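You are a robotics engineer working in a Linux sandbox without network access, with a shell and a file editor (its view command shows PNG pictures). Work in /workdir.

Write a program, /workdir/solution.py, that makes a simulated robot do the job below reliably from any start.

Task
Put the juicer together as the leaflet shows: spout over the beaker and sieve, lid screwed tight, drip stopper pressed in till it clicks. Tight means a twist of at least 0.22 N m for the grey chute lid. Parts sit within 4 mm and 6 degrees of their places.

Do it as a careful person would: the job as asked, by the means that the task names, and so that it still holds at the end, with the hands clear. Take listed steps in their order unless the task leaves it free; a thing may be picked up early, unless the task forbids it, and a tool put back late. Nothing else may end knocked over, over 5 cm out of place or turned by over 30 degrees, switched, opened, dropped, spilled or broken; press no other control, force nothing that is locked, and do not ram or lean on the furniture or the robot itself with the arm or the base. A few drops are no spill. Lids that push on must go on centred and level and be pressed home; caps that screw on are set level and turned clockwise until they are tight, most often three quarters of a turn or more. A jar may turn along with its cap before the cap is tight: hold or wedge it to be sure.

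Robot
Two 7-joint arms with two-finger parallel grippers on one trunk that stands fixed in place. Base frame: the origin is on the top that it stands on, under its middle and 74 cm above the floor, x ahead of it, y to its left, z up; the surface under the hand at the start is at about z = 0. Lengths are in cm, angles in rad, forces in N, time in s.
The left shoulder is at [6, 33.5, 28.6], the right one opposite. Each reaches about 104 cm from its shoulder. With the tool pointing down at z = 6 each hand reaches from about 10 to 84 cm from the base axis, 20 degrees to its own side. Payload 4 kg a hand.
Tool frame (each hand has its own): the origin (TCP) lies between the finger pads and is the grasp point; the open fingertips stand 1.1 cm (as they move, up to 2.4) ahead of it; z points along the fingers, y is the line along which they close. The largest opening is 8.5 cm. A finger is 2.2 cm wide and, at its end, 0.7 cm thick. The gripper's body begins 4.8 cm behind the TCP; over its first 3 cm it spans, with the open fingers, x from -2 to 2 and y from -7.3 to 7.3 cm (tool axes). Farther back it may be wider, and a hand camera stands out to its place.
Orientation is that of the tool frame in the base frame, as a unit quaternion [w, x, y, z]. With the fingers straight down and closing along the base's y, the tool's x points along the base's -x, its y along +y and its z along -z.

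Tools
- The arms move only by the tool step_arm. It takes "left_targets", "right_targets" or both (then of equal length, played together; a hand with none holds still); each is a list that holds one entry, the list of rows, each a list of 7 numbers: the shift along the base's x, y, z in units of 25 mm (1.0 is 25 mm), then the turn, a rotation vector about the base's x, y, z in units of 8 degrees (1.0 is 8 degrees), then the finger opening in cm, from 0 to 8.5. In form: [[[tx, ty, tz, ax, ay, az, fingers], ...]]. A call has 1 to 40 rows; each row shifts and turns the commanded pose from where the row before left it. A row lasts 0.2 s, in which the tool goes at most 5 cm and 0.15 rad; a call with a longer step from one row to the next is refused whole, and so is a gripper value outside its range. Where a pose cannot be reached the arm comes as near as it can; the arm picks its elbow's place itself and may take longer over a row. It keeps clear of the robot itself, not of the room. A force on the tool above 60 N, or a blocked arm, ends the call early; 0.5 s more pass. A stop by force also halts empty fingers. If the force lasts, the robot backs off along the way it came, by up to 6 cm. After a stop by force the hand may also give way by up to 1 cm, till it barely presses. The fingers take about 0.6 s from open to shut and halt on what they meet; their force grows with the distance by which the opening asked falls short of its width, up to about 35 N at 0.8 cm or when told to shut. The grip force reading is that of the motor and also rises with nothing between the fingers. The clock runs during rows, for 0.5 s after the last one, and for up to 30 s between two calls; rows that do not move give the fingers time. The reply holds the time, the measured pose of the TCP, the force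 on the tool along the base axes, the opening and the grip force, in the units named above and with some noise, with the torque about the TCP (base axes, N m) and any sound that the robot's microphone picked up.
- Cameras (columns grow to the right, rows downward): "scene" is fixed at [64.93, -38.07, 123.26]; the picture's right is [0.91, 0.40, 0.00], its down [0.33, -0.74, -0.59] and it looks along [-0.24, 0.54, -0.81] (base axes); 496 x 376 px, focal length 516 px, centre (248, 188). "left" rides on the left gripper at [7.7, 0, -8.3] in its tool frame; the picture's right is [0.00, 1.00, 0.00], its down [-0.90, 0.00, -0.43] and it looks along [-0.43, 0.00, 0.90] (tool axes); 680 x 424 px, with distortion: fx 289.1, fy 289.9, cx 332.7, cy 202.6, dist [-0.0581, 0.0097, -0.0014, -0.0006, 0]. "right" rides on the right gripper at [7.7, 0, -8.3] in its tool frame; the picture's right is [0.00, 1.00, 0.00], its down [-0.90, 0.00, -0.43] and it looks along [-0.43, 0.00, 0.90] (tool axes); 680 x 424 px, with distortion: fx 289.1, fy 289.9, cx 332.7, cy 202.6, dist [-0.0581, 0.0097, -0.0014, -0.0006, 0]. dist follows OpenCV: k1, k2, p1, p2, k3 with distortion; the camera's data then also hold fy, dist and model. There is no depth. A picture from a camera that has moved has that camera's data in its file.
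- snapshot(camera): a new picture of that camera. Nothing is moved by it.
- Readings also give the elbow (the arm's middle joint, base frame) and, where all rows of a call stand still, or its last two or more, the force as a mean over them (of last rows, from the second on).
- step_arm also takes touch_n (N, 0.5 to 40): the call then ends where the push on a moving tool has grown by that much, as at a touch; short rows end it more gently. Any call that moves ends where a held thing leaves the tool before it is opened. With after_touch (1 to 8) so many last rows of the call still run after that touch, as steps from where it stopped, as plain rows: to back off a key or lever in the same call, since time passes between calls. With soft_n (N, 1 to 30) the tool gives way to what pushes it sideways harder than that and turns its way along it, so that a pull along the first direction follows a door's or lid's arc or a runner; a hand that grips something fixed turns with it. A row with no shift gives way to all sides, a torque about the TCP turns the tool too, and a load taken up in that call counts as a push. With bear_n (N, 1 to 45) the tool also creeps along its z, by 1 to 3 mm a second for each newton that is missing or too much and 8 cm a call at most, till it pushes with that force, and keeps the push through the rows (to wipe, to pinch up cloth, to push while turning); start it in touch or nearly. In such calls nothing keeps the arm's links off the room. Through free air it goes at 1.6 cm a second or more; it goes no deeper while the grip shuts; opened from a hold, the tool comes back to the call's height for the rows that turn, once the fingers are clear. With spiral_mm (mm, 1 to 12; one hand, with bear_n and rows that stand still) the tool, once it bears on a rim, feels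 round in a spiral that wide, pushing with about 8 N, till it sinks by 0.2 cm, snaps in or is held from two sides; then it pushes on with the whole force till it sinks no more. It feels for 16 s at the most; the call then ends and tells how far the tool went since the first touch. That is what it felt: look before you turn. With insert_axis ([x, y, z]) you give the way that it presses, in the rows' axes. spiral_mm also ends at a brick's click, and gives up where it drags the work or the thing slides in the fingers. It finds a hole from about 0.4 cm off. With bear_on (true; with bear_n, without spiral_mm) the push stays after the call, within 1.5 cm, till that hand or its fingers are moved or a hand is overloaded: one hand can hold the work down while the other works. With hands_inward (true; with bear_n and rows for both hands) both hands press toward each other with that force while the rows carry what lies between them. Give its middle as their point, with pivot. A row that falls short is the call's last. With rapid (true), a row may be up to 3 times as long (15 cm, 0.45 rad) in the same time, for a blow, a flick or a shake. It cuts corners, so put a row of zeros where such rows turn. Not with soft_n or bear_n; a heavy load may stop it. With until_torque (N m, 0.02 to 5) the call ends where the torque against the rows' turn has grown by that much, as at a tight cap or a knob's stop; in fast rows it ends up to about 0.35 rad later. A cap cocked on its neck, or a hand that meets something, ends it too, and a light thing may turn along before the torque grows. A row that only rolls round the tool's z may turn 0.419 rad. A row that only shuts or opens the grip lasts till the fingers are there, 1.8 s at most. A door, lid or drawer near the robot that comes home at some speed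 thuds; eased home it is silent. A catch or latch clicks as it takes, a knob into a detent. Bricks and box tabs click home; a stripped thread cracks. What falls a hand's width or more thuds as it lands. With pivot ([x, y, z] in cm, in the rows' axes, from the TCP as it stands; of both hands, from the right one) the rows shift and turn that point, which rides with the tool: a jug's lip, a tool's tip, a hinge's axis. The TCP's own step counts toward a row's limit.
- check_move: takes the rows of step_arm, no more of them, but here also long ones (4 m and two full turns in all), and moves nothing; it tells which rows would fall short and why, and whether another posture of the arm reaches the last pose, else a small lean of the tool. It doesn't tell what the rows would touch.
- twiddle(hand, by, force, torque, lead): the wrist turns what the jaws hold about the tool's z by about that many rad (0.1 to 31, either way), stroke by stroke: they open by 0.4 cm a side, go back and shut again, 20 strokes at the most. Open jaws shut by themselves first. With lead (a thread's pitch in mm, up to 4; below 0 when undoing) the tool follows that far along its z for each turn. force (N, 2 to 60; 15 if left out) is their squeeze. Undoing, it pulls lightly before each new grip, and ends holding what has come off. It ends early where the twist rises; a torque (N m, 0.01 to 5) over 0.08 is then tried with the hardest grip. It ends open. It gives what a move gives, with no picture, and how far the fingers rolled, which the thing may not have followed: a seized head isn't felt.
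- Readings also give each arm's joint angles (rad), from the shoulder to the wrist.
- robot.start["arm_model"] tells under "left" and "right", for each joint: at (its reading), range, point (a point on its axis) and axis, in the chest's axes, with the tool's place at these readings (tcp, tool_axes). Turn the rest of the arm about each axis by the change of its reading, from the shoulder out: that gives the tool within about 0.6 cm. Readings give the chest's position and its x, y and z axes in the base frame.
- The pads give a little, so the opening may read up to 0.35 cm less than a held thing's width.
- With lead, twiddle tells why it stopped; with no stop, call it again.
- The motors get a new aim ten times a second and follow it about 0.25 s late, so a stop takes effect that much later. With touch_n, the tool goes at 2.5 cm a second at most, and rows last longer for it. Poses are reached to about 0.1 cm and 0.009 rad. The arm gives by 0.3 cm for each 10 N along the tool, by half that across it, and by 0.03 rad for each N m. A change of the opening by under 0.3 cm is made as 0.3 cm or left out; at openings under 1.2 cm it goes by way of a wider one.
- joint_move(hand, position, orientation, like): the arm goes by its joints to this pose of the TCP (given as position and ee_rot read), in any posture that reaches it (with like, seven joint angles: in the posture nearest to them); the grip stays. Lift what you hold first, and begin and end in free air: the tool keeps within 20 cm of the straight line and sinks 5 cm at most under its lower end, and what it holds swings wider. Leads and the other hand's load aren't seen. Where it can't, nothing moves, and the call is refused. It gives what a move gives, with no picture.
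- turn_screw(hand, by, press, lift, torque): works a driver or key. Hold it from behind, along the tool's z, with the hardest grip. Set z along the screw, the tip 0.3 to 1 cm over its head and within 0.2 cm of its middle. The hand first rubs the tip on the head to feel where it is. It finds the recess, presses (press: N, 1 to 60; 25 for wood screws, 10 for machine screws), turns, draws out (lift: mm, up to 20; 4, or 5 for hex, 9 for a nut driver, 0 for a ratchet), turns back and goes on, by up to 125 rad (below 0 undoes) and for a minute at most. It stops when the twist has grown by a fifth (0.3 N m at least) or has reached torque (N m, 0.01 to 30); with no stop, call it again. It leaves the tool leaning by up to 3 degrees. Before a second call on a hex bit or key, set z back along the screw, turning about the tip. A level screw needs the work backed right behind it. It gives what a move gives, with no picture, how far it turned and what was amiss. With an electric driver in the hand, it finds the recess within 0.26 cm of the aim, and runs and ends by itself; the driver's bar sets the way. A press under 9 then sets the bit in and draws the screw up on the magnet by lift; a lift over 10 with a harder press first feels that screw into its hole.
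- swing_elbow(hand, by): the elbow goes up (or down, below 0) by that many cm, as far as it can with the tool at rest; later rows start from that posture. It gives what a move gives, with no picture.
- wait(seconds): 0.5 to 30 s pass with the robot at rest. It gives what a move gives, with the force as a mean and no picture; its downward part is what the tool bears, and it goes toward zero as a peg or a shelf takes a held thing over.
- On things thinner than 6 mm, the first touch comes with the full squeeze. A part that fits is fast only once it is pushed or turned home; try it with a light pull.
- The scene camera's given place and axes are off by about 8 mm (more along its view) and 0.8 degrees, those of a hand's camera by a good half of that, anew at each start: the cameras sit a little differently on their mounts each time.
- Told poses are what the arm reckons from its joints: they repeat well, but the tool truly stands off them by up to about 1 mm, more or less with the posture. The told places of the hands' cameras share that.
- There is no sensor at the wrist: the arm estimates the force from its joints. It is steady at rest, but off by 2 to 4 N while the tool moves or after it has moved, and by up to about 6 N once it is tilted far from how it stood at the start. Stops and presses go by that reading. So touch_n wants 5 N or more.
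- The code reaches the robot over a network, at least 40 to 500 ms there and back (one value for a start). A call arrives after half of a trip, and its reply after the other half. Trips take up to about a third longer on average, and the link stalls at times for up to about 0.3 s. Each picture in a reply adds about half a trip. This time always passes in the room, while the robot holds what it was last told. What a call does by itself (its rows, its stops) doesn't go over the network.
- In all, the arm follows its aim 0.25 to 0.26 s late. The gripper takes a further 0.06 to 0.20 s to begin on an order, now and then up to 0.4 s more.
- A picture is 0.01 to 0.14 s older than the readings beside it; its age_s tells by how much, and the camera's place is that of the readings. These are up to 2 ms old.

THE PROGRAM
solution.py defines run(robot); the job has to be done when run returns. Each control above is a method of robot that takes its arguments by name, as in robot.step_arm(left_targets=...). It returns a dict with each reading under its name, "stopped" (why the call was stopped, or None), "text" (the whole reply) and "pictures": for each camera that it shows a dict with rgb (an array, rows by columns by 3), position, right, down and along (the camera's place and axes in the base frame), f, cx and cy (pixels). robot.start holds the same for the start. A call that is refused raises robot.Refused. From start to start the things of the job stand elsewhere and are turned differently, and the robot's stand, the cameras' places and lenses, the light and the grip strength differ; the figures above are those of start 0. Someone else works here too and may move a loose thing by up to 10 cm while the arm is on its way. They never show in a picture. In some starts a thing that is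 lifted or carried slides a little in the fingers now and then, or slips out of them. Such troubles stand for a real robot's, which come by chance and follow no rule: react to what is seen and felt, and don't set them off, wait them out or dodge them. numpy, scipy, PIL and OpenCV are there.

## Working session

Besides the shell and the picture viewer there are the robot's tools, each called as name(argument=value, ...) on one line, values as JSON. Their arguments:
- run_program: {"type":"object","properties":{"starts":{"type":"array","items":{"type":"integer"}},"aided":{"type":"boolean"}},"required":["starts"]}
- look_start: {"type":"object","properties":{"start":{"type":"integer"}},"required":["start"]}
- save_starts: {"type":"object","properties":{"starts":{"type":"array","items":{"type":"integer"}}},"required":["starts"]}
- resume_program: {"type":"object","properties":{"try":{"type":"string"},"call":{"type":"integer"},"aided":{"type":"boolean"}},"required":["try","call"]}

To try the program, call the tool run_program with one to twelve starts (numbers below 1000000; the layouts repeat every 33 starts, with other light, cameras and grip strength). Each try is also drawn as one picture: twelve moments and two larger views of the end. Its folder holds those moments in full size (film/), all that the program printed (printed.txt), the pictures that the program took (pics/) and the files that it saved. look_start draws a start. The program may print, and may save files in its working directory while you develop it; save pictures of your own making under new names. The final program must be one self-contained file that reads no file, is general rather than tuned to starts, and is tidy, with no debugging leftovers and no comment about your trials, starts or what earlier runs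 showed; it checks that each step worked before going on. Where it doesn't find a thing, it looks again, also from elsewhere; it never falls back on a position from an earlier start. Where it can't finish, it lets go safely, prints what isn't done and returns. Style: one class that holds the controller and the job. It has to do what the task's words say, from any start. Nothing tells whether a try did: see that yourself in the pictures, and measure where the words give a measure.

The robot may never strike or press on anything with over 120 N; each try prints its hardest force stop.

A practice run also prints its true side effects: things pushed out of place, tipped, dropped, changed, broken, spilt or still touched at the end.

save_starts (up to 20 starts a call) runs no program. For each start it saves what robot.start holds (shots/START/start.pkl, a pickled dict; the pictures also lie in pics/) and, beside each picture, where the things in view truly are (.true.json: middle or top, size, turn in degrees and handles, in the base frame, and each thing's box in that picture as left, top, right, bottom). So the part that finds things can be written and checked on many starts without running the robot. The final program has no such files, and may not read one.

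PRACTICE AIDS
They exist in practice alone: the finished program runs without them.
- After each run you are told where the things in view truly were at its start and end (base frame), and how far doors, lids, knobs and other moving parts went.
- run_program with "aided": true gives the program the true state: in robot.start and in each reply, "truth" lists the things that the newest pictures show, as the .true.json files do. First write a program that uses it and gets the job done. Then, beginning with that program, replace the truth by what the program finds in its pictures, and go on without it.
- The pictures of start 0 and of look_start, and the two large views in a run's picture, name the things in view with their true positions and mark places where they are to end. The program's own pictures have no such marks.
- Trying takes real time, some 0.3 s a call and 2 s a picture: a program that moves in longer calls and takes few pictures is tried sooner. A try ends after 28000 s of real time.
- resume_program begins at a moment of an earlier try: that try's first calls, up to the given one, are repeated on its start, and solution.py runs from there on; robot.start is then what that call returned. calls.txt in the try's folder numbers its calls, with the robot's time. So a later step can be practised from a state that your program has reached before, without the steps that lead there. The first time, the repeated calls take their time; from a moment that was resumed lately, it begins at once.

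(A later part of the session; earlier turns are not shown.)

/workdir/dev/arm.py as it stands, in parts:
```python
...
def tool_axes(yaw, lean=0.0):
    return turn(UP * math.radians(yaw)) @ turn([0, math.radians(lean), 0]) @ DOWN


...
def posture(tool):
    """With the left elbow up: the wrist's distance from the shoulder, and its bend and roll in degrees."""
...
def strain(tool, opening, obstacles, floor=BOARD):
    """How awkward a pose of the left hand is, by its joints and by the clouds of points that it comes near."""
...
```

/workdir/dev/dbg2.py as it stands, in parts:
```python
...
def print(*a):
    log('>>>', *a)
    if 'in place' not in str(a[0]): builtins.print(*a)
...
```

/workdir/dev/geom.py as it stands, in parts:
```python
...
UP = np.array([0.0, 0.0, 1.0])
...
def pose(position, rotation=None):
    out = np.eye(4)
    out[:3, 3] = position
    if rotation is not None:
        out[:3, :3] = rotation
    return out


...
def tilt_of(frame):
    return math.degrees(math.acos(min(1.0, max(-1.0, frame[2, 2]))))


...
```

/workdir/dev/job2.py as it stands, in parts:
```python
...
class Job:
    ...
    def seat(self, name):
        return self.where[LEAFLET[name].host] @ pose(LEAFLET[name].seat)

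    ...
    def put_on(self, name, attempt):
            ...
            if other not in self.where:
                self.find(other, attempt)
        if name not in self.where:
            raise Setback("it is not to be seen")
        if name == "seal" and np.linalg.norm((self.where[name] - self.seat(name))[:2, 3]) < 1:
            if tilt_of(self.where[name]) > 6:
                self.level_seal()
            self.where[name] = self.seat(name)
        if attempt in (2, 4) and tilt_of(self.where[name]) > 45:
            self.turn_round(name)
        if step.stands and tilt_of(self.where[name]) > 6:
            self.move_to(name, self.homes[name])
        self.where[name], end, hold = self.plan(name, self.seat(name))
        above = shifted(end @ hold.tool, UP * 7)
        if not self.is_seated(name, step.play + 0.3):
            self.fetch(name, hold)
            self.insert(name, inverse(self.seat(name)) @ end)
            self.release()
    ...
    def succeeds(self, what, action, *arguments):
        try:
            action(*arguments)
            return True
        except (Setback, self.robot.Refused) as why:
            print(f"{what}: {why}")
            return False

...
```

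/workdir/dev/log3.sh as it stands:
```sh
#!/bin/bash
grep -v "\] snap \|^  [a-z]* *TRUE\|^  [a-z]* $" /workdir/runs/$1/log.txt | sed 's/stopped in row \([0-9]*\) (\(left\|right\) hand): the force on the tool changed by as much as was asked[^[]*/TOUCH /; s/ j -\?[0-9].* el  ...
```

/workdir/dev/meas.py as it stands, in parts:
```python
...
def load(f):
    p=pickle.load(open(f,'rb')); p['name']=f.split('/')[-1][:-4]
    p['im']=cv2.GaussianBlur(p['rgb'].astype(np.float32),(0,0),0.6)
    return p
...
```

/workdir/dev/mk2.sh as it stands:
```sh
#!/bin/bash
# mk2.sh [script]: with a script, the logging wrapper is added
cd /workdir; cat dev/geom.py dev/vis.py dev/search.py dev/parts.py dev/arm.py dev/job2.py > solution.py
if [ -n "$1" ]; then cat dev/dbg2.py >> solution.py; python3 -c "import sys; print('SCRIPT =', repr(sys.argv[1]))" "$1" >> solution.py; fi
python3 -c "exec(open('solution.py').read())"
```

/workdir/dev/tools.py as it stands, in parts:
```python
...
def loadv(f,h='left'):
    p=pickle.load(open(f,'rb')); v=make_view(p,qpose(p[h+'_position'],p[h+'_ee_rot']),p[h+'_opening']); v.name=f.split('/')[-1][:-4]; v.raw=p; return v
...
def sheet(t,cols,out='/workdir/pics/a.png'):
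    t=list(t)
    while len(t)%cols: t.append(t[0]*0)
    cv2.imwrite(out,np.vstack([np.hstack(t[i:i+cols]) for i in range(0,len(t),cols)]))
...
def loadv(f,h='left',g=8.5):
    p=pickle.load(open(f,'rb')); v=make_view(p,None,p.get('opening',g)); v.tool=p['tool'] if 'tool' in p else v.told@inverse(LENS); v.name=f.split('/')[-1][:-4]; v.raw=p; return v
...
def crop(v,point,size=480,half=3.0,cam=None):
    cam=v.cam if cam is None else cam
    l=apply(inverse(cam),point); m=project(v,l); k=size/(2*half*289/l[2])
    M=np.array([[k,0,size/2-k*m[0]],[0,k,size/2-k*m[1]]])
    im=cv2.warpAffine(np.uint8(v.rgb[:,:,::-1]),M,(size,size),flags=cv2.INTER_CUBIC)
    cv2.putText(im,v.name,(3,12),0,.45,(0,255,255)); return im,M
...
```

```bash
cd /workdir/dev; ./log3.sh 041_start132 190 | grep -B3 ">>> stopper: \(something\|the fingers\)" | grep -v "fit st" | cut -c1-190; ./log3.sh 041_start132 190 | tail -42 | grep "plan\|touch\|grip\|RESULT"; python3 - <<'E'
exec(open('/workdir/dev/tools.py').read())
t=[]
for n in (58,72,86):
    import os
    for k in range(n-2,n+4):
        f='/workdir/runs/041_start132/v%03d.pkl'%k
        if os.path.exists(f):
            v=loadv(f); t.append(crop(v,(38.3,39.5,1.8),size=330,half=5)[0])
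sheet(t[:6],3)
E
```

```text
  [44] 350s l {'touch_n': 8} [40.19, 39.79, 3.74] yaw -170.3 tilt 40.5 F [-2.0, -1.2, 0.8] g 3.33 0.0  
  [45] 351s l  [40.06, 39.63, 4.18] yaw -170.6 tilt 41.1 F [-8.4, -4.1, 11.2] g 0.0 29.7  
  [46] 353s l  [40.07, 39.62, 4.17] yaw -170.7 tilt 41.2 F [-3.8, -0.4, -1.3] g 3.27 0.0  
>>> stopper: the fingers missed it
--
  [58] 380s l  [38.85, 38.27, 5.98] yaw -39.3 tilt 20.1 F [-3.5, 0.3, -0.8] g 3.27 0.1  
  [60] 382s l {'touch_n': 8} [38.44, 38.6, 4.68] yaw -39.3 tilt 20.0 F [-2.5, 0.7, 2.1] g 3.23 0.0  TOUCH 
>>> stopper: something is in the way of the fingers
--
  [72] 400s l  [38.06, 38.87, 6.0] yaw 140.6 tilt 0.3 F [1.3, -0.3, -0.6] g 3.27 0.0  
  [74] 403s l {'touch_n': 8} [38.12, 38.81, 4.39] yaw 140.5 tilt 1.8 F [-0.2, -1.0, -1.5] g 3.27 0.1  TOUCH 
>>> stopper: something is in the way of the fingers
--
  [86] 421s l  [38.78, 38.34, 5.92] yaw -39.3 tilt 20.1 F [-1.3, 0.7, 1.2] g 3.33 0.1  
  [88] 423s l {'touch_n': 8} [38.49, 38.52, 4.66] yaw -39.7 tilt 19.7 F [-2.3, 0.3, 3.0] g 3.33 0.0  TOUCH 
>>> stopper: something is in the way of the fingers
stopper plan w 1.7 pen 1.87 take 4.60 [38.19 38.69  3.76] tilt 21 yaw -39 put 2.28 [23.38 24.35 15.81] tilt 70 yaw 90
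  [102] 448s l {'touch_n': 8} [38.27, 38.78, 3.99] yaw -39.2 tilt 20.0 F [-2.5, -0.4, 2.5] g 3.27 0.1  
   grip stopper [-0.01  0.05  0.01] [-0.   0.   0.1]  above -11.48 true [0. 0. 0.] tilt 92 err [0.03 0.02 0.28]
   grip stopper [-0.19  0.04  0.32] [ 0.3  0.2 -1.7] SLID above 1.88 true [ 0.09 -0.05 -0.02] tilt 1 err [-0.12  0.13  0.15]
  [108] 461s l {'touch_n': 7} [23.51, 24.05, 15.71] yaw 88.6 tilt 70.5 F [-4.1, 3.6, 2.6] g 1.65 39.9  
   grip stopper [-0.03 -0.01 -0.01] [-0.  -0.1  0.1]  above 0.03 true [ 0.14 -0.02 -0.1 ] tilt 1 err [-0.08  0.22  0.21]
   RESULT stopper True [-0.05 -0.11  0.21] tilt 1 yaw 90 TRUE@112 [23.4, 26.5, 14.7] yaw -19.0 tilt 0 z [13.5, 15.9]
  [114] 470s l {'touch_n': 8} [25.19, 39.72, 18.08] yaw 160.0 tilt 0.3 F [-0.3, -3.9, 0.5] g 1.58 0.1  
  [118] 480s r {'touch_n': 6} [23.44, 26.34, 18.37] yaw 69.8 tilt 0.2 F [-1.0, -0.8, 2.0] g 0.0 30.4  TOUCH 
   RESULT stopper True [ 0.07 -0.22  0.1 ] tilt 0 yaw 90 TRUE@125 [23.5, 26.3, 14.6] yaw -18.0 tilt 0 z [13.4, 15.8]
```

View /workdir/pics/a.png

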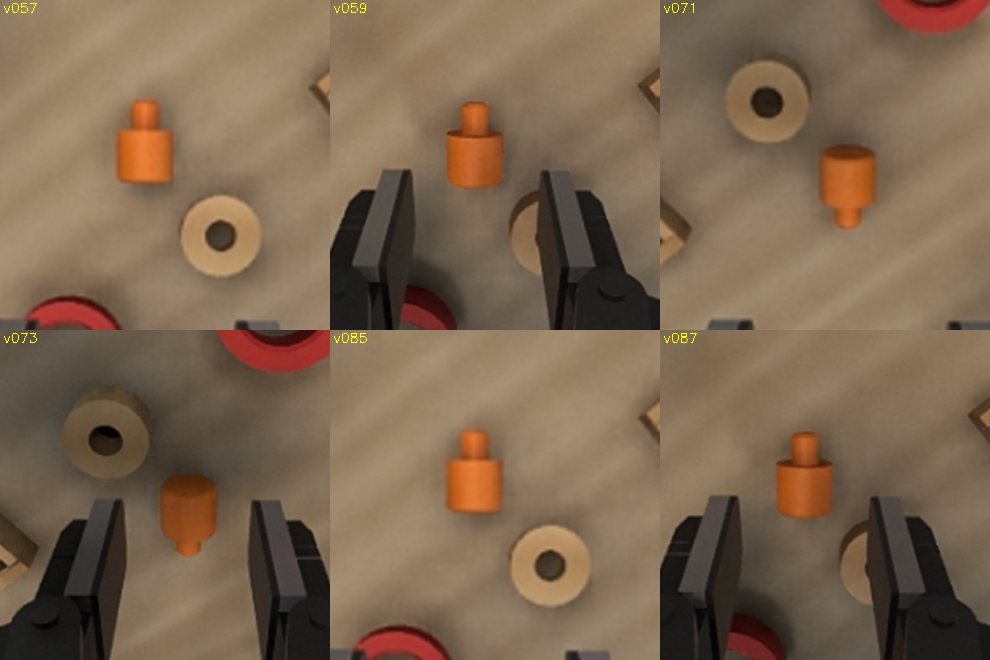

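```bash
cd /workdir/dev; python3 - <<'E'
s=open('job2.py').read()
s=s.replace('''        if attempt in (2, 4) and tilt_of(self.where[name]) > 45:
''','''        if tilt_of(self.where[name]) > 45 and not self.succeeds(name, self.plan, name, self.seat(name)):
''')
open('job2.py','w').write(s)
E
cd ../runs; for d in 01[4-9]_* 02[0-6]_*; do [ -f $d/log.txt ] && echo "$d: $(grep '>>>' $d/log.txt | grep -v 'in place' | cut -c5-40 | sed 's/it is no longer.*/MOVED/; s/The juicer.*/OK/' | head -4 | tr '\n' ';')"; done
```

```text
019_start111: seal: the fingers missed it;seal: the hand cannot get at it;seal: the hand cannot get at it;seal: the hand cannot get at it;
019_start112: seal: the arm was stopped on its way;seal: the arm was stopped on its way;seal: the arm was stopped on its way;seal: the arm was stopped on its way;
020_start113: stopper: it does not sit right;stopper: MOVED;stopper: the hand cannot get at it;stopper: the hand cannot get at it;
020_start114: cup: MOVED;cup: MOVED;OK;
020_start115: stopper: the arm was stopped on its ;pusher: MOVED;OK;
020_start116: OK;
020_start117: OK;
020_start118: OK;
021_start113: 
022_start113: 
023_start121: basket: dropped on purpose;basket: something is in the way of t;basket: something is in the way of t;basket: something is in the way of t;
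023_start122: cup: MOVED;cup: dropped on purpose;sieve: dropped on purpose;gate: dropped on purpose;
023_start123: cup: doubted on purpose;beaker: doubted on purpose;sieve: doubted on purpose;bowl: doubted on purpose;
023_start124: beaker: dropped on purpose;bowl: dropped on purpose;bowl: it is not to be seen;bowl: it is not to be seen;
024_start125: sieve: dropped on purpose;bowl: dropped on purpose;seal: dropped on purpose;wiper: dropped on purpose;
024_start126: bowl: dropped on purpose;beaker: the arm fell short;beaker: MOVED;beaker: MOVED;
024_start127: beaker: MOVED;beaker: dropped on purpose;beaker: the hand cannot get at it;beaker: the hand cannot get at it;
024_start128: beaker: MOVED;seal: the arm was stopped on its way;seal: the arm was stopped on its way;seal: the arm was stopped on its way;
025_start126: t: the arm fell short;
026_start131: seal: it slipped out of the fingers;seal: MOVED;seal: MOVED;seal: the arm fell short;
026_start132: OK;
026_start133: cup: MOVED;stopper: dropped on purpose;stopper: it does not sit right;stopper: MOVED;
026_start134: wiper: dropped on purpose;wiper: it is not to be seen;wiper: it is not to be seen;wiper: it is not to be seen;
```

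```bash
cd /workdir/dev; ./mk2.sh "job.run()"; df -h /workdir | tail -1; du -sh ../runs
```

```text
/dev/vda        252G  4.2G   78G   6% /
2.7G	../runs
```

run_program(starts=[135,136,137,138,139,140,141,142], aided=true)

```text
start 135: the program ran to its end; ended at 485 s after 259 calls; force stops 0; side effects: none; picture: runs/042_start135/film.png
truly, at the start (base frame, cm): orange beaker middle [41.0, 17.5, 5.1], turned 90.0 degrees; black pulp cup middle [41.7, 51.7, 5.1], turned 90.0 degrees; white sieve middle [41.0, 26.5, 2.4], turned 90.0 degrees; grey juicing bowl middle [20.0, 6.6, 3.9], turned 90.0 degrees; red seal middle [41.0, 33.5, 1.6], turned 90.0 degrees; green wiper ring middle [33.0, 70.5, 3.9], turned 90.0 degrees; strainer basket middle [32.5, 0.5, 4.4], turned 90.0 degrees; brown auger middle [32.5, 10.5, 3.8], turned 90.0 degrees; cream hopper middle [33.9, 58.3, 3.0], turned 90.0 degrees; black pusher middle [21.5, 69.5, 5.3], turned 90.0 degrees; yellow pulp gate middle [41.0, 45.3, 2.7], turned 90.0 degrees; grey chute lid middle [20.7, 57.8, 4.9], turned 90.0 degrees; orange drip stopper middle [41.0, 39.5, 2.4], turned 90.0 degrees; juicer base middle [23.5, 35.0, 8.2], turned 90.0 degrees; juicer board middle [29.5, 35.0, 1.1], turned 90.0 degrees
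truly, at the end (base frame, cm): orange beaker middle [23.6, 25.0, 5.7], turned 45.0 degrees; black pulp cup middle [23.7, 45.0, 5.7], turned 105.0 degrees; white sieve middle [23.6, 25.0, 9.6], turned -15.0 degrees; grey juicing bowl middle [23.5, 35.1, 13.9], turned 92.0 degrees; cream hopper middle [23.6, 35.0, 25.0], turned 45.0 degrees; black pusher middle [23.6, 35.1, 24.3], turned 44.0 degrees; yellow pulp gate middle [23.3, 43.2, 14.3], turned 92.0 degrees; grey chute lid middle [23.6, 35.0, 20.1], turned 47.0 degrees; orange drip stopper middle [23.8, 26.4, 14.6], turned -27.0 degrees; juicer base middle [23.6, 35.0, 8.2], turned 90.0 degrees; juicer board middle [29.5, 35.0, 1.1], turned 90.0 degrees
cup: it is no longer where it was
The juicer is put together.

start 136: the program ran to its end; ended at 645 s after 300 calls; force stops 0; side effects: none; picture: runs/042_start136/film.png
truly, at the start (base frame, cm): orange beaker middle [41.0, 17.5, 5.1], turned 90.0 degrees; black pulp cup middle [41.7, 51.7, 5.1], turned 90.0 degrees; white sieve middle [41.0, 26.5, 2.4], turned 90.0 degrees; grey juicing bowl middle [20.0, 6.6, 3.9], turned 90.0 degrees; red seal middle [41.0, 33.5, 1.6], turned 90.0 degrees; green wiper ring middle [33.0, 70.5, 3.9], turned 90.0 degrees; strainer basket middle [32.5, 0.5, 4.4], turned 90.0 degrees; brown auger middle [32.5, 10.5, 3.8], turned 90.0 degrees; cream hopper middle [33.9, 58.3, 3.0], turned 90.0 degrees; black pusher middle [21.5, 69.5, 5.3], turned 90.0 degrees; yellow pulp gate middle [41.0, 45.3, 2.7], turned 90.0 degrees; grey chute lid middle [20.7, 57.8, 4.9], turned 90.0 degrees; orange drip stopper middle [41.0, 39.5, 2.4], turned 90.0 degrees; juicer base middle [23.5, 35.0, 8.2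], turned 90.0 degrees; juicer board middle [29.5, 35.0, 1.1], turned 90.0 degrees
truly, at the end (base frame, cm): orange beaker middle [23.5, 25.0, 5.7], turned 45.0 degrees; black pulp cup middle [23.5, 44.9, 5.7], turned 105.0 degrees; white sieve middle [23.6, 25.0, 9.6], turned -15.0 degrees; grey juicing bowl middle [23.5, 35.1, 13.9], turned 91.0 degrees; cream hopper middle [23.6, 35.1, 25.0], turned 46.0 degrees; black pusher middle [32.1, 62.5, 3.1], turned 125.0 degrees; yellow pulp gate middle [23.4, 43.3, 14.3], turned 90.0 degrees; grey chute lid middle [23.5, 35.0, 20.1], turned 45.0 degrees; orange drip stopper middle [23.6, 26.4, 14.6], turned -4.0 degrees; juicer board middle [29.5, 35.0, 1.1], turned 90.0 degrees; juicer base middle [23.6, 35.0, 8.2], turned 90.0 degrees; juicer leaflet middle [-3.2, 60.8, 13.3], turned 94.0 degrees
pusher: it slipped out of the fingers
pusher: the arm fell short
pusher: the arm fell short
pusher: the arm fell short
pusher: the arm fell short
pusher: the arm fell short
pusher: the arm fell short
Not done: pusher

start 137: the program ran to its end; ended at 522 s after 277 calls; force stops 0; side effects: none; picture: runs/042_start137/film.png
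truly, at the start (base frame, cm): orange beaker middle [41.0, 17.5, 5.1], turned 90.0 degrees; black pulp cup middle [41.7, 51.7, 5.1], turned 90.0 degrees; white sieve middle [41.0, 26.5, 2.4], turned 90.0 degrees; grey juicing bowl middle [20.0, 6.6, 3.9], turned 90.0 degrees; red seal middle [41.0, 33.5, 1.6], turned 90.0 degrees; green wiper ring middle [33.0, 70.5, 3.9], turned 90.0 degrees; strainer basket middle [32.5, 0.5, 4.4], turned 90.0 degrees; brown auger middle [32.5, 10.5, 3.8], turned 90.0 degrees; cream hopper middle [33.9, 58.3, 3.0], turned 90.0 degrees; black pusher middle [21.5, 69.5, 5.3], turned 90.0 degrees; yellow pulp gate middle [41.0, 45.3, 2.7], turned 90.0 degrees; grey chute lid middle [20.7, 57.8, 4.9], turned 90.0 degrees; orange drip stopper middle [41.0, 39.5, 2.4], turned 90.0 degrees; juicer base middle [23.5, 35.0, 8.2], turned 90.0 degrees; juicer board middle [29.5, 35.0, 1.1], turned 90.0 degrees
truly, at the end (base frame, cm): orange beaker middle [23.6, 25.1, 5.7], turned 45.0 degrees; black pulp cup middle [23.4, 45.0, 5.7], turned 108.0 degrees; white sieve middle [23.7, 25.2, 9.6], turned -15.0 degrees; grey juicing bowl middle [23.6, 35.1, 13.9], turned 91.0 degrees; cream hopper middle [23.6, 35.0, 25.0], turned 43.0 degrees; black pusher middle [23.7, 35.0, 24.3], turned 46.0 degrees; yellow pulp gate middle [23.3, 43.2, 14.3], turned 91.0 degrees; grey chute lid middle [23.6, 35.0, 20.1], turned 53.0 degrees; orange drip stopper middle [23.8, 26.4, 14.6], turned -1.0 degrees; juicer base middle [23.6, 35.0, 8.2], turned 90.0 degrees; juicer board middle [29.5, 35.0, 1.1], turned 90.0 degrees
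cup: it is no longer where it was
seal: it slipped out of the fingers
The juicer is put together.

start 138: the program ran to its end; ended at 527 s after 247 calls; force stops 0; side effects: none; picture: runs/042_start138/film.png
truly, at the start (base frame, cm): orange beaker middle [41.0, 17.5, 5.1], turned 90.0 degrees; black pulp cup middle [41.7, 51.7, 5.1], turned 90.0 degrees; white sieve middle [41.0, 26.5, 2.4], turned 90.0 degrees; grey juicing bowl middle [20.0, 6.6, 3.9], turned 90.0 degrees; red seal middle [41.0, 33.5, 1.6], turned 90.0 degrees; green wiper ring middle [33.0, 70.5, 3.9], turned 90.0 degrees; strainer basket middle [32.5, 0.5, 4.4], turned 90.0 degrees; brown auger middle [32.5, 10.5, 3.8], turned 90.0 degrees; cream hopper middle [33.9, 58.3, 3.0], turned 90.0 degrees; black pusher middle [21.5, 69.5, 5.3], turned 90.0 degrees; yellow pulp gate middle [41.0, 45.3, 2.7], turned 90.0 degrees; grey chute lid middle [20.7, 57.8, 4.9], turned 90.0 degrees; orange drip stopper middle [41.0, 39.5, 2.4], turned 90.0 degrees; juicer board middle [29.5, 35.0, 1.1], turned 90.0 degrees; juicer base middle [23.5, 35.0, 8.2], turned 90.0 degrees
truly, at the end (base frame, cm): orange beaker middle [23.5, 25.0, 5.7], turned 45.0 degrees; black pulp cup middle [23.5, 44.9, 5.7], turned 105.0 degrees; white sieve middle [23.5, 25.0, 9.6], turned -15.0 degrees; grey juicing bowl middle [23.6, 35.1, 13.9], turned 92.0 degrees; cream hopper middle [23.6, 35.0, 25.0], turned 47.0 degrees; black pusher middle [23.7, 35.1, 24.3], turned 47.0 degrees; yellow pulp gate middle [23.3, 43.2, 14.3], turned 92.0 degrees; grey chute lid middle [23.6, 35.0, 20.1], turned 46.0 degrees; orange drip stopper middle [23.8, 26.4, 14.6], turned -24.0 degrees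; juicer base middle [23.6, 35.0, 8.2], turned 90.0 degrees; juicer board middle [29.5, 35.0, 1.1], turned 90.0 degrees
The juicer is put together.

start 139: the program ran to its end; ended at 577 s after 243 calls; force stops 0; side effects: none; picture: runs/042_start139/film.png
truly, at the start (base frame, cm): orange beaker middle [41.0, 17.5, 5.1], turned 90.0 degrees; black pulp cup middle [41.7, 51.7, 5.1], turned 90.0 degrees; white sieve middle [41.0, 26.5, 2.4], turned 90.0 degrees; grey juicing bowl middle [20.0, 6.6, 3.9], turned 90.0 degrees; red seal middle [41.0, 33.5, 1.6], turned 90.0 degrees; green wiper ring middle [33.0, 70.5, 3.9], turned 90.0 degrees; strainer basket middle [32.5, 0.5, 4.4], turned 90.0 degrees; brown auger middle [32.5, 10.5, 3.8], turned 90.0 degrees; cream hopper middle [33.9, 58.3, 3.0], turned 90.0 degrees; black pusher middle [21.5, 69.5, 5.3], turned 90.0 degrees; yellow pulp gate middle [41.0, 45.3, 2.7], turned 90.0 degrees; grey chute lid middle [20.7, 57.8, 4.9], turned 90.0 degrees; orange drip stopper middle [41.0, 39.5, 2.4], turned 90.0 degrees; juicer base middle [23.5, 35.0, 8.2], turned 90.0 degrees; juicer board middle [29.5, 35.0, 1.1], turned 90.0 degrees
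truly, at the end (base frame, cm): orange beaker middle [23.5, 25.1, 5.7], turned 45.0 degrees; black pulp cup middle [23.6, 44.9, 5.7], turned 105.0 degrees; white sieve middle [23.5, 25.2, 9.6], turned -14.0 degrees; grey juicing bowl middle [23.6, 35.1, 13.9], turned 91.0 degrees; cream hopper middle [23.6, 35.0, 25.0], turned 45.0 degrees; black pusher middle [23.6, 35.0, 24.3], turned 45.0 degrees; yellow pulp gate middle [23.4, 43.2, 14.3], turned 91.0 degrees; grey chute lid middle [23.6, 35.0, 20.1], turned 46.0 degrees; orange drip stopper middle [23.7, 26.4, 14.6], turned 2.0 degrees; juicer base middle [23.6, 35.0, 8.2], turned 90.0 degrees; juicer board middle [29.5, 35.0, 1.1], turned 90.0 degrees; juicer leaflet middle [-0.7, 60.6, 13.3], turned 94.0 degrees
The juicer is put together.

start 140: the program ran to its end; ended at 465 s after 244 calls; force stops 0; side effects: none; picture: runs/042_start140/film.png
truly, at the start (base frame, cm): orange beaker middle [41.0, 17.5, 5.1], turned 90.0 degrees; black pulp cup middle [41.7, 51.7, 5.1], turned 90.0 degrees; white sieve middle [41.0, 26.5, 2.4], turned 90.0 degrees; grey juicing bowl middle [20.0, 6.6, 3.9], turned 90.0 degrees; red seal middle [41.0, 33.5, 1.6], turned 90.0 degrees; green wiper ring middle [33.0, 70.5, 3.9], turned 90.0 degrees; strainer basket middle [32.5, 0.5, 4.4], turned 90.0 degrees; brown auger middle [32.5, 10.5, 3.8], turned 90.0 degrees; cream hopper middle [33.9, 58.3, 3.0], turned 90.0 degrees; black pusher middle [21.5, 69.5, 5.3], turned 90.0 degrees; yellow pulp gate middle [41.0, 45.3, 2.7], turned 90.0 degrees; grey chute lid middle [20.7, 57.8, 4.9], turned 90.0 degrees; orange drip stopper middle [41.0, 39.5, 2.4], turned 90.0 degrees; juicer base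 middle [23.5, 35.0, 8.2], turned 90.0 degrees; juicer board middle [29.5, 35.0, 1.1], turned 90.0 degrees
truly, at the end (base frame, cm): orange beaker middle [23.5, 25.2, 5.7], turned 45.0 degrees; black pulp cup middle [23.5, 45.0, 5.7], turned 105.0 degrees; white sieve middle [23.5, 25.1, 9.6], turned -14.0 degrees; grey juicing bowl middle [23.5, 35.1, 13.9], turned 90.0 degrees; cream hopper middle [23.6, 35.0, 25.0], turned 46.0 degrees; black pusher middle [23.6, 35.1, 24.3], turned 46.0 degrees; yellow pulp gate middle [23.4, 43.2, 14.3], turned 91.0 degrees; grey chute lid middle [23.5, 35.0, 20.1], turned 47.0 degrees; orange drip stopper middle [23.6, 26.4, 14.6], turned -10.0 degrees; juicer base middle [23.5, 35.0, 8.2], turned 90.0 degrees; juicer board middle [29.5, 35.0, 1.1], turned 90.0 degrees
The juicer is put together.

start 141: the program ran to its end; ended at 447 s after 243 calls; force stops 0; side effects: none; picture: runs/042_start141/film.png
truly, at the start (base frame, cm): orange beaker middle [41.0, 17.5, 5.1], turned 90.0 degrees; black pulp cup middle [41.7, 51.7, 5.1], turned 90.0 degrees; white sieve middle [41.0, 26.5, 2.4], turned 90.0 degrees; grey juicing bowl middle [20.0, 6.6, 3.9], turned 90.0 degrees; red seal middle [41.0, 33.5, 1.6], turned 90.0 degrees; green wiper ring middle [33.0, 70.5, 3.9], turned 90.0 degrees; strainer basket middle [32.5, 0.5, 4.4], turned 90.0 degrees; brown auger middle [32.5, 10.5, 3.8], turned 90.0 degrees; cream hopper middle [33.9, 58.3, 3.0], turned 90.0 degrees; black pusher middle [21.5, 69.5, 5.3], turned 90.0 degrees; yellow pulp gate middle [41.0, 45.3, 2.7], turned 90.0 degrees; grey chute lid middle [20.7, 57.8, 4.9], turned 90.0 degrees; orange drip stopper middle [41.0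, 39.5, 2.4], turned 90.0 degrees; juicer base middle [23.5, 35.0, 8.2], turned 90.0 degrees; juicer board middle [29.5, 35.0, 1.1], turned 90.0 degrees
truly, at the end (base frame, cm): orange beaker middle [23.5, 25.0, 5.7], turned 46.0 degrees; black pulp cup middle [23.5, 45.0, 5.7], turned 105.0 degrees; white sieve middle [23.5, 25.1, 9.6], turned -15.0 degrees; grey juicing bowl middle [23.6, 35.1, 13.9], turned 91.0 degrees; cream hopper middle [23.6, 35.0, 25.0], turned 46.0 degrees; black pusher middle [23.7, 35.0, 24.3], turned 43.0 degrees; yellow pulp gate middle [23.4, 43.2, 14.3], turned 92.0 degrees; grey chute lid middle [23.6, 35.0, 20.1], turned 46.0 degrees; orange drip stopper middle [23.7, 26.4, 14.6], turned 1.0 degrees; juicer base middle [23.5, 35.0, 8.2], turned 90.0 degrees; juicer board middle [29.5, 35.0, 1.1], turned 90.0 degrees
The juicer is put together.

start 142: the program ran to its end; ended at 569 s after 286 calls; force stops 0; side effects: none; picture: runs/042_start142/film.png
truly, at the start (base frame, cm): orange beaker middle [41.0, 17.5, 5.1], turned 90.0 degrees; black pulp cup middle [41.7, 51.7, 5.1], turned 90.0 degrees; white sieve middle [41.0, 26.5, 2.4], turned 90.0 degrees; grey juicing bowl middle [20.0, 6.6, 3.9], turned 90.0 degrees; red seal middle [41.0, 33.5, 1.6], turned 90.0 degrees; green wiper ring middle [33.0, 70.5, 3.9], turned 90.0 degrees; strainer basket middle [32.5, 0.5, 4.4], turned 90.0 degrees; brown auger middle [32.5, 10.5, 3.8], turned 90.0 degrees; cream hopper middle [33.9, 58.3, 3.0], turned 90.0 degrees; black pusher middle [21.5, 69.5, 5.3], turned 90.0 degrees; yellow pulp gate middle [41.0, 45.3, 2.7], turned 90.0 degrees; grey chute lid middle [20.7, 57.8, 4.9], turned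 90.0 degrees; orange drip stopper middle [41.0, 39.5, 2.4], turned 90.0 degrees; juicer base middle [23.5, 35.0, 8.2], turned 90.0 degrees; juicer board middle [29.5, 35.0, 1.1], turned 90.0 degrees
truly, at the end (base frame, cm): orange beaker middle [23.6, 25.1, 5.7], turned 45.0 degrees; black pulp cup middle [23.5, 45.0, 5.7], turned 105.0 degrees; white sieve middle [23.6, 25.1, 9.6], turned -15.0 degrees; grey juicing bowl middle [23.6, 35.1, 13.9], turned 91.0 degrees; cream hopper middle [23.7, 35.0, 25.0], turned 46.0 degrees; black pusher middle [23.6, 35.1, 24.3], turned 42.0 degrees; yellow pulp gate middle [23.4, 43.2, 14.3], turned 91.0 degrees; grey chute lid middle [23.6, 35.0, 20.1], turned 42.0 degrees; orange drip stopper middle [23.7, 26.4, 14.6], turned 3.0 degrees; juicer base middle [23.6, 35.0, 8.2], turned 90.0 degrees; juicer board middle [29.5, 35.0, 1.1], turned 90.0 degrees
cup: it is no longer where it was
lid: it slipped out of the fingers
The juicer is put together.
```

```bash
cd /workdir/dev; ./log3.sh 042_start136 230 | awk '/^pusher plan/{c++} c>=1' | head -34; grep -A12 "slipped" ../runs/042_start136/log.txt | tail -0; awk '/pusher: it slipped/{c++} c>=1' ../runs/042_start136/log.txt | grep "\] [0-9]*s" | sed -n 6,9p | cut -c1-330
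```

```text
pusher plan w 2.8 pen 0.00 take 0.02 [21.5  69.64 10.22] tilt 0 yaw -105 put 0.84 [23.63 35.08 29.14] tilt 0 yaw -150
  [230] 498s l  [21.48, 69.69, 21.15] yaw -105.0 tilt 0.3 F [1.7, -0.7, -0.3] g 4.4 0.1  
   fit pusher moved [ 0.1  -0.11 -0.03] [21.6  69.53  0.89] tilt 0 yaw -105 [0.77]
  [232] 500s l  [21.61, 69.57, 13.13] yaw -105.0 tilt 0.2 F [0.9, -0.6, -1.0] g 4.4 0.0  
   fit pusher moved [-0.01 -0.01 -0.03] [21.59 69.52  0.88] tilt 0 yaw -105 [0.76 0.69]
  [234] 502s l {'touch_n': 8} [21.61, 69.49, 10.15] yaw -105.0 tilt 0.2 F [1.8, -1.2, 0.5] g 4.4 0.2  
  [235] 503s l  [21.61, 69.49, 10.15] yaw -105.0 tilt 0.3 F [1.9, -1.2, 0.8] g 2.76 35.8  
   grip pusher [-0.02 -0.06  0.01] [0.5 0.5 0. ]  above -18.98 true [0. 0. 0.] tilt 1 err [-0.01 -0.   -0.03]
  [237] 505s l  [21.61, 69.47, 13.18] yaw -105.0 tilt 0.1 F [-0.1, -1.2, -0.8] g 2.76 35.7  
  [238] 507s l  [28.74, 53.04, 27.31] yaw -124.2 tilt 0.4 F [0.4, -0.9, -1.2] g 0.0 29.2 ['heard: thud'] stopped in row 8 (left hand): the held thing left the tool
>>> pusher: it slipped out of the fingers
  [239] 508s l  [28.73, 53.08, 27.29] yaw -124.1 tilt 0.4 F [0.6, -1.0, -0.9] g 1.4 0.0  
  [240] 510s l  [28.76, 53.01, 35.35] yaw -124.1 tilt 0.4 F [0.6, -0.5, -2.5] g 1.4 0.0  
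  [241] 514s l  [24.2, 55.66, 19.67] yaw -29.1 tilt 0.3 F [1.7, -1.1, -0.9] g 8.52 0.1  
  [243] 518s l  [31.27, 57.55, 19.61] yaw -119.7 tilt 0.3 F [-0.6, -0.6, 0.3] g 8.52 0.1  
  [245] 522s l  [33.33, 50.55, 19.73] yaw 150.9 tilt 0.4 F [-0.5, -0.2, -1.2] g 8.52 0.0  
   guesses pusher 4s 0.68 [32.1 62.5  3.2] t84 | 0.34 [29.3 59.3  3.1] t86 | 0.33 [32.2 62.7  2.7] t82 | 0.30 [23.4 42.5  2.9] t84 TRUE@246 [32.1, 62.5, 3.1] yaw 125.0 tilt 84 z [-0.3, 6.5]
  [247] check_move every row is in reach
pusher plan w 2.8 pen 0.25 take 0.15 [35.07 65.84  4.43] tilt 44 yaw -132 put 2.94 [23.05 34.49 28.83] tilt 40 yaw -135
  [248] check_move every row is in reach
pusher plan w 2.8 pen 0.25 take 0.15 [35.07 65.84  4.43] tilt 44 yaw -132 put 0.13 [21.72 68.83  9.92] tilt 40 yaw -75
  [249] 534s l  [38.75, 70.75, 12.71] yaw -137.6 tilt 40.6 F [1.2, -3.8, -0.4] g 4.44 0.1  
>>> pusher: the arm fell short
  [250] 535s l  [38.76, 70.74, 12.72] yaw -137.8 tilt 40.5 F [1.2, -3.8, -0.4] g 5.24 0.1  
  [251] 536s l  [38.74, 70.63, 13.32] yaw -137.8 tilt 40.5 F [0.8, -3.9, 0.0] g 5.24 0.0  
  [252] 538s l  [38.68, 70.61, 13.92] yaw -137.7 tilt 40.1 F [0.9, -5.3, 1.0] g 8.52 0.1  
>>> pusher: the arm fell short
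  [253] 539s l  [38.67, 70.61, 13.91] yaw -137.7 tilt 40.1 F [0.8, -5.3, 0.9] g 8.52 0.1  
  [254] 540s l  [38.74, 70.64, 14.67] yaw -137.8 tilt 39.6 F [2.0, -3.6, -0.1] g 8.52 0.1  
  [255] 543s l  [36.87, 60.58, 19.7] yaw 158.1 tilt 0.6 F [0.8, -0.8, -0.9] g 8.52 0.0  
  [257] 547s l  [34.04, 67.39, 19.63] yaw -112.0 tilt 0.3 F [0.9, -1.8, -2.0] g 8.52 0.1  
  [259] 550s l  [27.24, 64.33, 19.79] yaw -22.0 tilt 0.2 F [1.5, -0.8, -2.5] g 8.52 0.1  
   guesses pusher 4s 0.68 [32.1 62.5  3.1] t84 | 0.36 [32.  62.6  2.6] t83 | 0.29 [29.5 59.5  2.9] t84 | 0.28 [32.  62.4  3.1] t86 TRUE@260 [32.1, 62.5, 3.1] yaw 125.0 tilt 84 z [-0.3, 6.5]
  [261] check_move every row is in reach
  [244] snap left
  [245] 522s l  [33.33, 50.55, 19.73] yaw 150.9 tilt 0.4 F [-0.5, -0.2, -1.2] g 8.52 0.0 j -0.8 0.2 -0.3 2.0 0.1 0.9 1.0 el 2  
  [246] snap left
  [249] 534s l  [38.75, 70.75, 12.71] yaw -137.6 tilt 40.6 F [1.2, -3.8, -0.4] g 4.44 0.1 j -0.8 1.2 0.1 0.6 -0.0 2.0 0.1 el -0  
```

```bash
cd /workdir/dev; ./log3.sh 042_start137 200 | grep -B7 -A9 "slipped" | cut -c1-200; echo; ./log3.sh 042_start142 200 | grep -B7 -A12 "slipped" | cut -c1-200
```

```text
  [140] 279s l  [41.32, 33.66, 5.64] yaw -165.1 tilt 3.7 F [-1.0, 1.8, 0.8] g 5.21 0.1  
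   fit seal moved [-0.02  0.05  0.03] [41.01 33.65  0.94] tilt 0 yaw -165 [0.77 0.81]
  [142] 281s l {'touch_n': 8} [41.07, 33.65, 3.58] yaw -165.2 tilt 4.2 F [0.8, 1.3, 1.6] g 5.21 0.1  
  [143] 282s l  [41.1, 33.65, 3.6] yaw -165.2 tilt 4.2 F [0.7, 0.4, 1.4] g 3.27 2.3  
   grip seal [-0.06 -0.01  0.05] [ 0.1 -0.2 -0. ]  above -11.19 true [0. 0. 0.] tilt 0 err [-0.05  0.11 -0.06]
  [145] 283s l  [41.09, 33.62, 6.58] yaw -165.1 tilt 4.1 F [-0.1, 0.9, -2.0] g 3.27 2.0  
  [146] 285s l  [38.9, 33.9, 15.91] yaw -168.5 tilt 3.9 F [0.6, 0.3, -3.0] g 3.21 0.0  stopped in row 4 (left hand): the held thing left the tool
>>> seal: it slipped out of the fingers
  [147] 286s l  [38.89, 33.86, 15.91] yaw -168.5 tilt 4.1 F [0.4, 0.0, -2.7] g 4.0 0.1  
  [148] 287s l  [38.89, 33.91, 23.93] yaw -168.4 tilt 3.9 F [-0.1, 1.5, -1.5] g 4.0 0.0  
  [149] 292s l  [36.93, 38.75, 19.63] yaw -69.2 tilt 0.3 F [0.9, 1.4, 1.1] g 8.48 0.1  
  [151] 295s l  [43.69, 35.76, 19.76] yaw -160.0 tilt 0.4 F [0.3, 2.0, 0.0] g 8.48 0.0  
  [153] 299s l  [40.56, 28.88, 19.68] yaw 111.1 tilt 0.4 F [0.2, 3.0, -1.0] g 8.48 0.0  
   guesses seal 1s 0.86 [41.1 33.6  1.6] t0 | 0.65 [41.1 33.6  1.5] t180 | 0.40 [40.9 33.7  2.3] t94 | 0.37 [41.5 34.2  1.9] t93 TRUE@154 [41.1, 33.6, 1.6] yaw 90.0 tilt 0 z [0.9, 2.2]
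seal plan w 3.6 pen 0.00 take 0.02 [41.13 33.67  3.54] tilt 4 yaw -165 put 30.34 [23.63 34.93 14.67] tilt 4 yaw 166
  [155] 304s l  [41.91, 33.84, 14.5] yaw -165.1 tilt 4.1 F [1.1, 0.6, 0.2] g 5.21 0.1  
   fit seal moved [ 0.02  0.08 -0.01] [41.07 33.73  0.9 ] tilt 0 yaw -165 [0.91]

  [208] 388s l  [20.74, 57.73, 12.27] yaw -119.6 tilt 0.4 F [0.5, 0.6, 0.5] g 6.15 0.0  
   fit lid moved [0.01 0.   0.11] [20.74 57.78  1.11] tilt 0 yaw -120 [0.84 0.8 ]
  [210] 390s l {'touch_n': 8} [20.78, 57.7, 9.12] yaw -120.2 tilt 0.3 F [1.8, 1.6, 0.8] g 6.15 0.1  
  [211] 391s l  [20.78, 57.73, 9.12] yaw -120.2 tilt 0.3 F [1.2, 2.6, 1.1] g 4.61 30.9  
   grip lid [-0.    0.02  0.01] [-0.1 -0.   0. ]  above -15.09 true [0. 0. 0.] tilt 0 err [ 0.04 -0.08  0.2 ]
  [213] 393s l  [20.79, 57.75, 12.19] yaw -120.2 tilt 0.3 F [0.9, 1.0, -0.6] g 4.61 31.0  
  [214] 394s l  [20.75, 57.75, 23.46] yaw -120.0 tilt 0.3 F [2.0, 0.5, 0.0] g 0.0 22.0  stopped in row 4 (left hand): the held thing left the tool
>>> lid: it slipped out of the fingers
  [215] 395s l  [20.76, 57.76, 23.46] yaw -120.0 tilt 0.3 F [2.0, 0.9, -0.3] g 1.39 0.1  
  [216] 396s l  [20.74, 57.71, 31.51] yaw -120.0 tilt 0.3 F [1.2, 0.1, 2.5] g 1.39 0.1  
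  [217] 401s l  [19.56, 58.02, 20.26] yaw -11.3 tilt 12.0 F [1.1, 1.2, 2.4] g 8.52 0.1  
  [219] 405s l  [21.94, 62.86, 19.72] yaw -101.6 tilt 0.2 F [0.3, 0.9, 0.3] g 8.52 0.1  
  [221] 408s l  [25.9, 56.73, 19.74] yaw 168.7 tilt 0.3 F [0.4, 0.6, 1.4] g 8.52 0.1  
   guesses lid 5s 0.74 [21.3 57.8  5.1] t0 | 0.29 [ 9.2 60.5  5.1] t128 | 0.27 [10.  56.2  5.1] t128 | 0.26 [21.3 57.8  4.5] t180 TRUE@222 [21.3, 57.8, 4.9] yaw 89.0 tilt 0 z [0.9, 8.9]
  [223] 416s l  [38.52, 55.75, 19.65] yaw 151.8 tilt 0.4 F [1.3, 2.4, 2.0] g 8.52 0.1  
  [225] 419s l  [36.39, 62.95, 19.69] yaw -118.7 tilt 0.0 F [0.6, 1.2, 0.5] g 8.52 0.1  
  [227] 422s l  [29.34, 60.74, 19.7] yaw -28.2 tilt 0.3 F [3.4, 1.4, 0.5] g 8.52 0.0  
   guesses hopper 5s 0.84 [33.9 58.3  3.1] t0 | 0.44 [33.2 57.2  3.5] t62 | 0.40 [32.9 58.7  3.8] t64 | 0.39 [34.8 57.7  3.8] t64 TRUE@228 [33.9, 58.3, 3.0] yaw 90.0 tilt 0 z [0.9, 5.1]
  [229] 430s l  [20.31, 69.58, 20.36] yaw -3.6 tilt 12.1 F [1.2, 0.3, 1.2] g 8.52 0.0  
  [231] 434s l  [21.8, 74.72, 19.62] yaw -93.0 tilt 0.3 F [2.9, 0.7, -1.1] g 8.52 0.1  
```

```bash
cd /workdir/dev; cat > /tmp/pl.py <<'E'
import pickle
for f in ('geom','vis','search','parts','arm','job2'): exec(open(f'/workdir/dev/{f}.py').read())
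np.set_printoptions(precision=2, suppress=True)
T=pose((35.07,65.84,4.43),tool_axes(-132,44))
for s in (1,-1):
  T=pose((35.07,65.84,4.43),tool_axes(-132,44*s))
  for b in (0,4,8,11): print(s,b,(T@pose(-UP*b))[:3,3],np.array(posture(T@pose(-UP*b))),round(strain(T@pose(-UP*b),4,[]),2))
st=pickle.load(open('/workdir/shots/1/start.pkl','rb')) if __import__('os').path.exists('/workdir/shots/1/start.pkl') else None
if st: print([j['range'] for j in st['arm_model']['left']['joints']] if 'joints' in st['arm_model']['left'] else st['arm_model']['left'])
E
python3 /tmp/pl.py; ls /workdir/shots | head -3
```

```text
1 0 [35.07 65.84  4.43] [ 22.03  61.44 180.04] 1881.46
1 4 [33.21 63.78  7.31] [ 19.2   61.27 180.05] 542157.1
1 8 [31.35 61.71 10.18] [ 16.85  59.03 180.05] 59747463.81
1 11 [29.96 60.16 12.34] [ 15.53  55.09 180.05] 485165195.61
-1 0 [35.07 65.84  4.43] [ 65.05  99.84 180.03] 0.12
-1 4 [36.93 67.9   7.31] [ 67.81 108.36 180.03] 1.23
-1 8 [38.79 69.97 10.18] [ 70.68 118.66 180.03] 19.92
-1 11 [40.18 71.52 12.34] [ 72.91 130.35 180.03] 233.97
{'at': [-0.39113, 0.41172, 0.39968, 1.42087, -0.1604, 1.34129, -2.34468], 'range': [[-3.05433, 3.05433], [-2.19911, 2.19911], [-3.05433, 3.05433], [0.03491, 2.53073], [-3.05433, 3.05433], [-2.04204, 2.04204], [-3.05433, 3.05433]], 'point': [[6.0, 33.0, -12.83], [5.8, 33.5, 0.0], [13.34, 37.3, 19.28], [21.55, 40.05, 38.46], [36.17, 54.11, 33.62], [43.38, 61.48, 31.21], [43.39, 61.47, 14.47]], 'axis': [[0.0, 0.0, -1.0], [-0.3812, 0.9245, 0.0], [0.3699, 0.1525, 0.9164], [-0.6808, 0.7157, 0.1557], [0.6803, 0.6967, -0.2276], [-0.7154, 0.6987, 0.0003], [-0.0002, 0.0002, -1.0]], 'slides': [False, False, False, False, False, False, False], 'tcp': [43.39, 61.47, 0.26], 'tool_axes': [[-1.0, -0.0003, 0.0002], [-0.0003, 1.0, 0.0002], [-0.0002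, 0.0002, -1.0]]}
0
1
10
```

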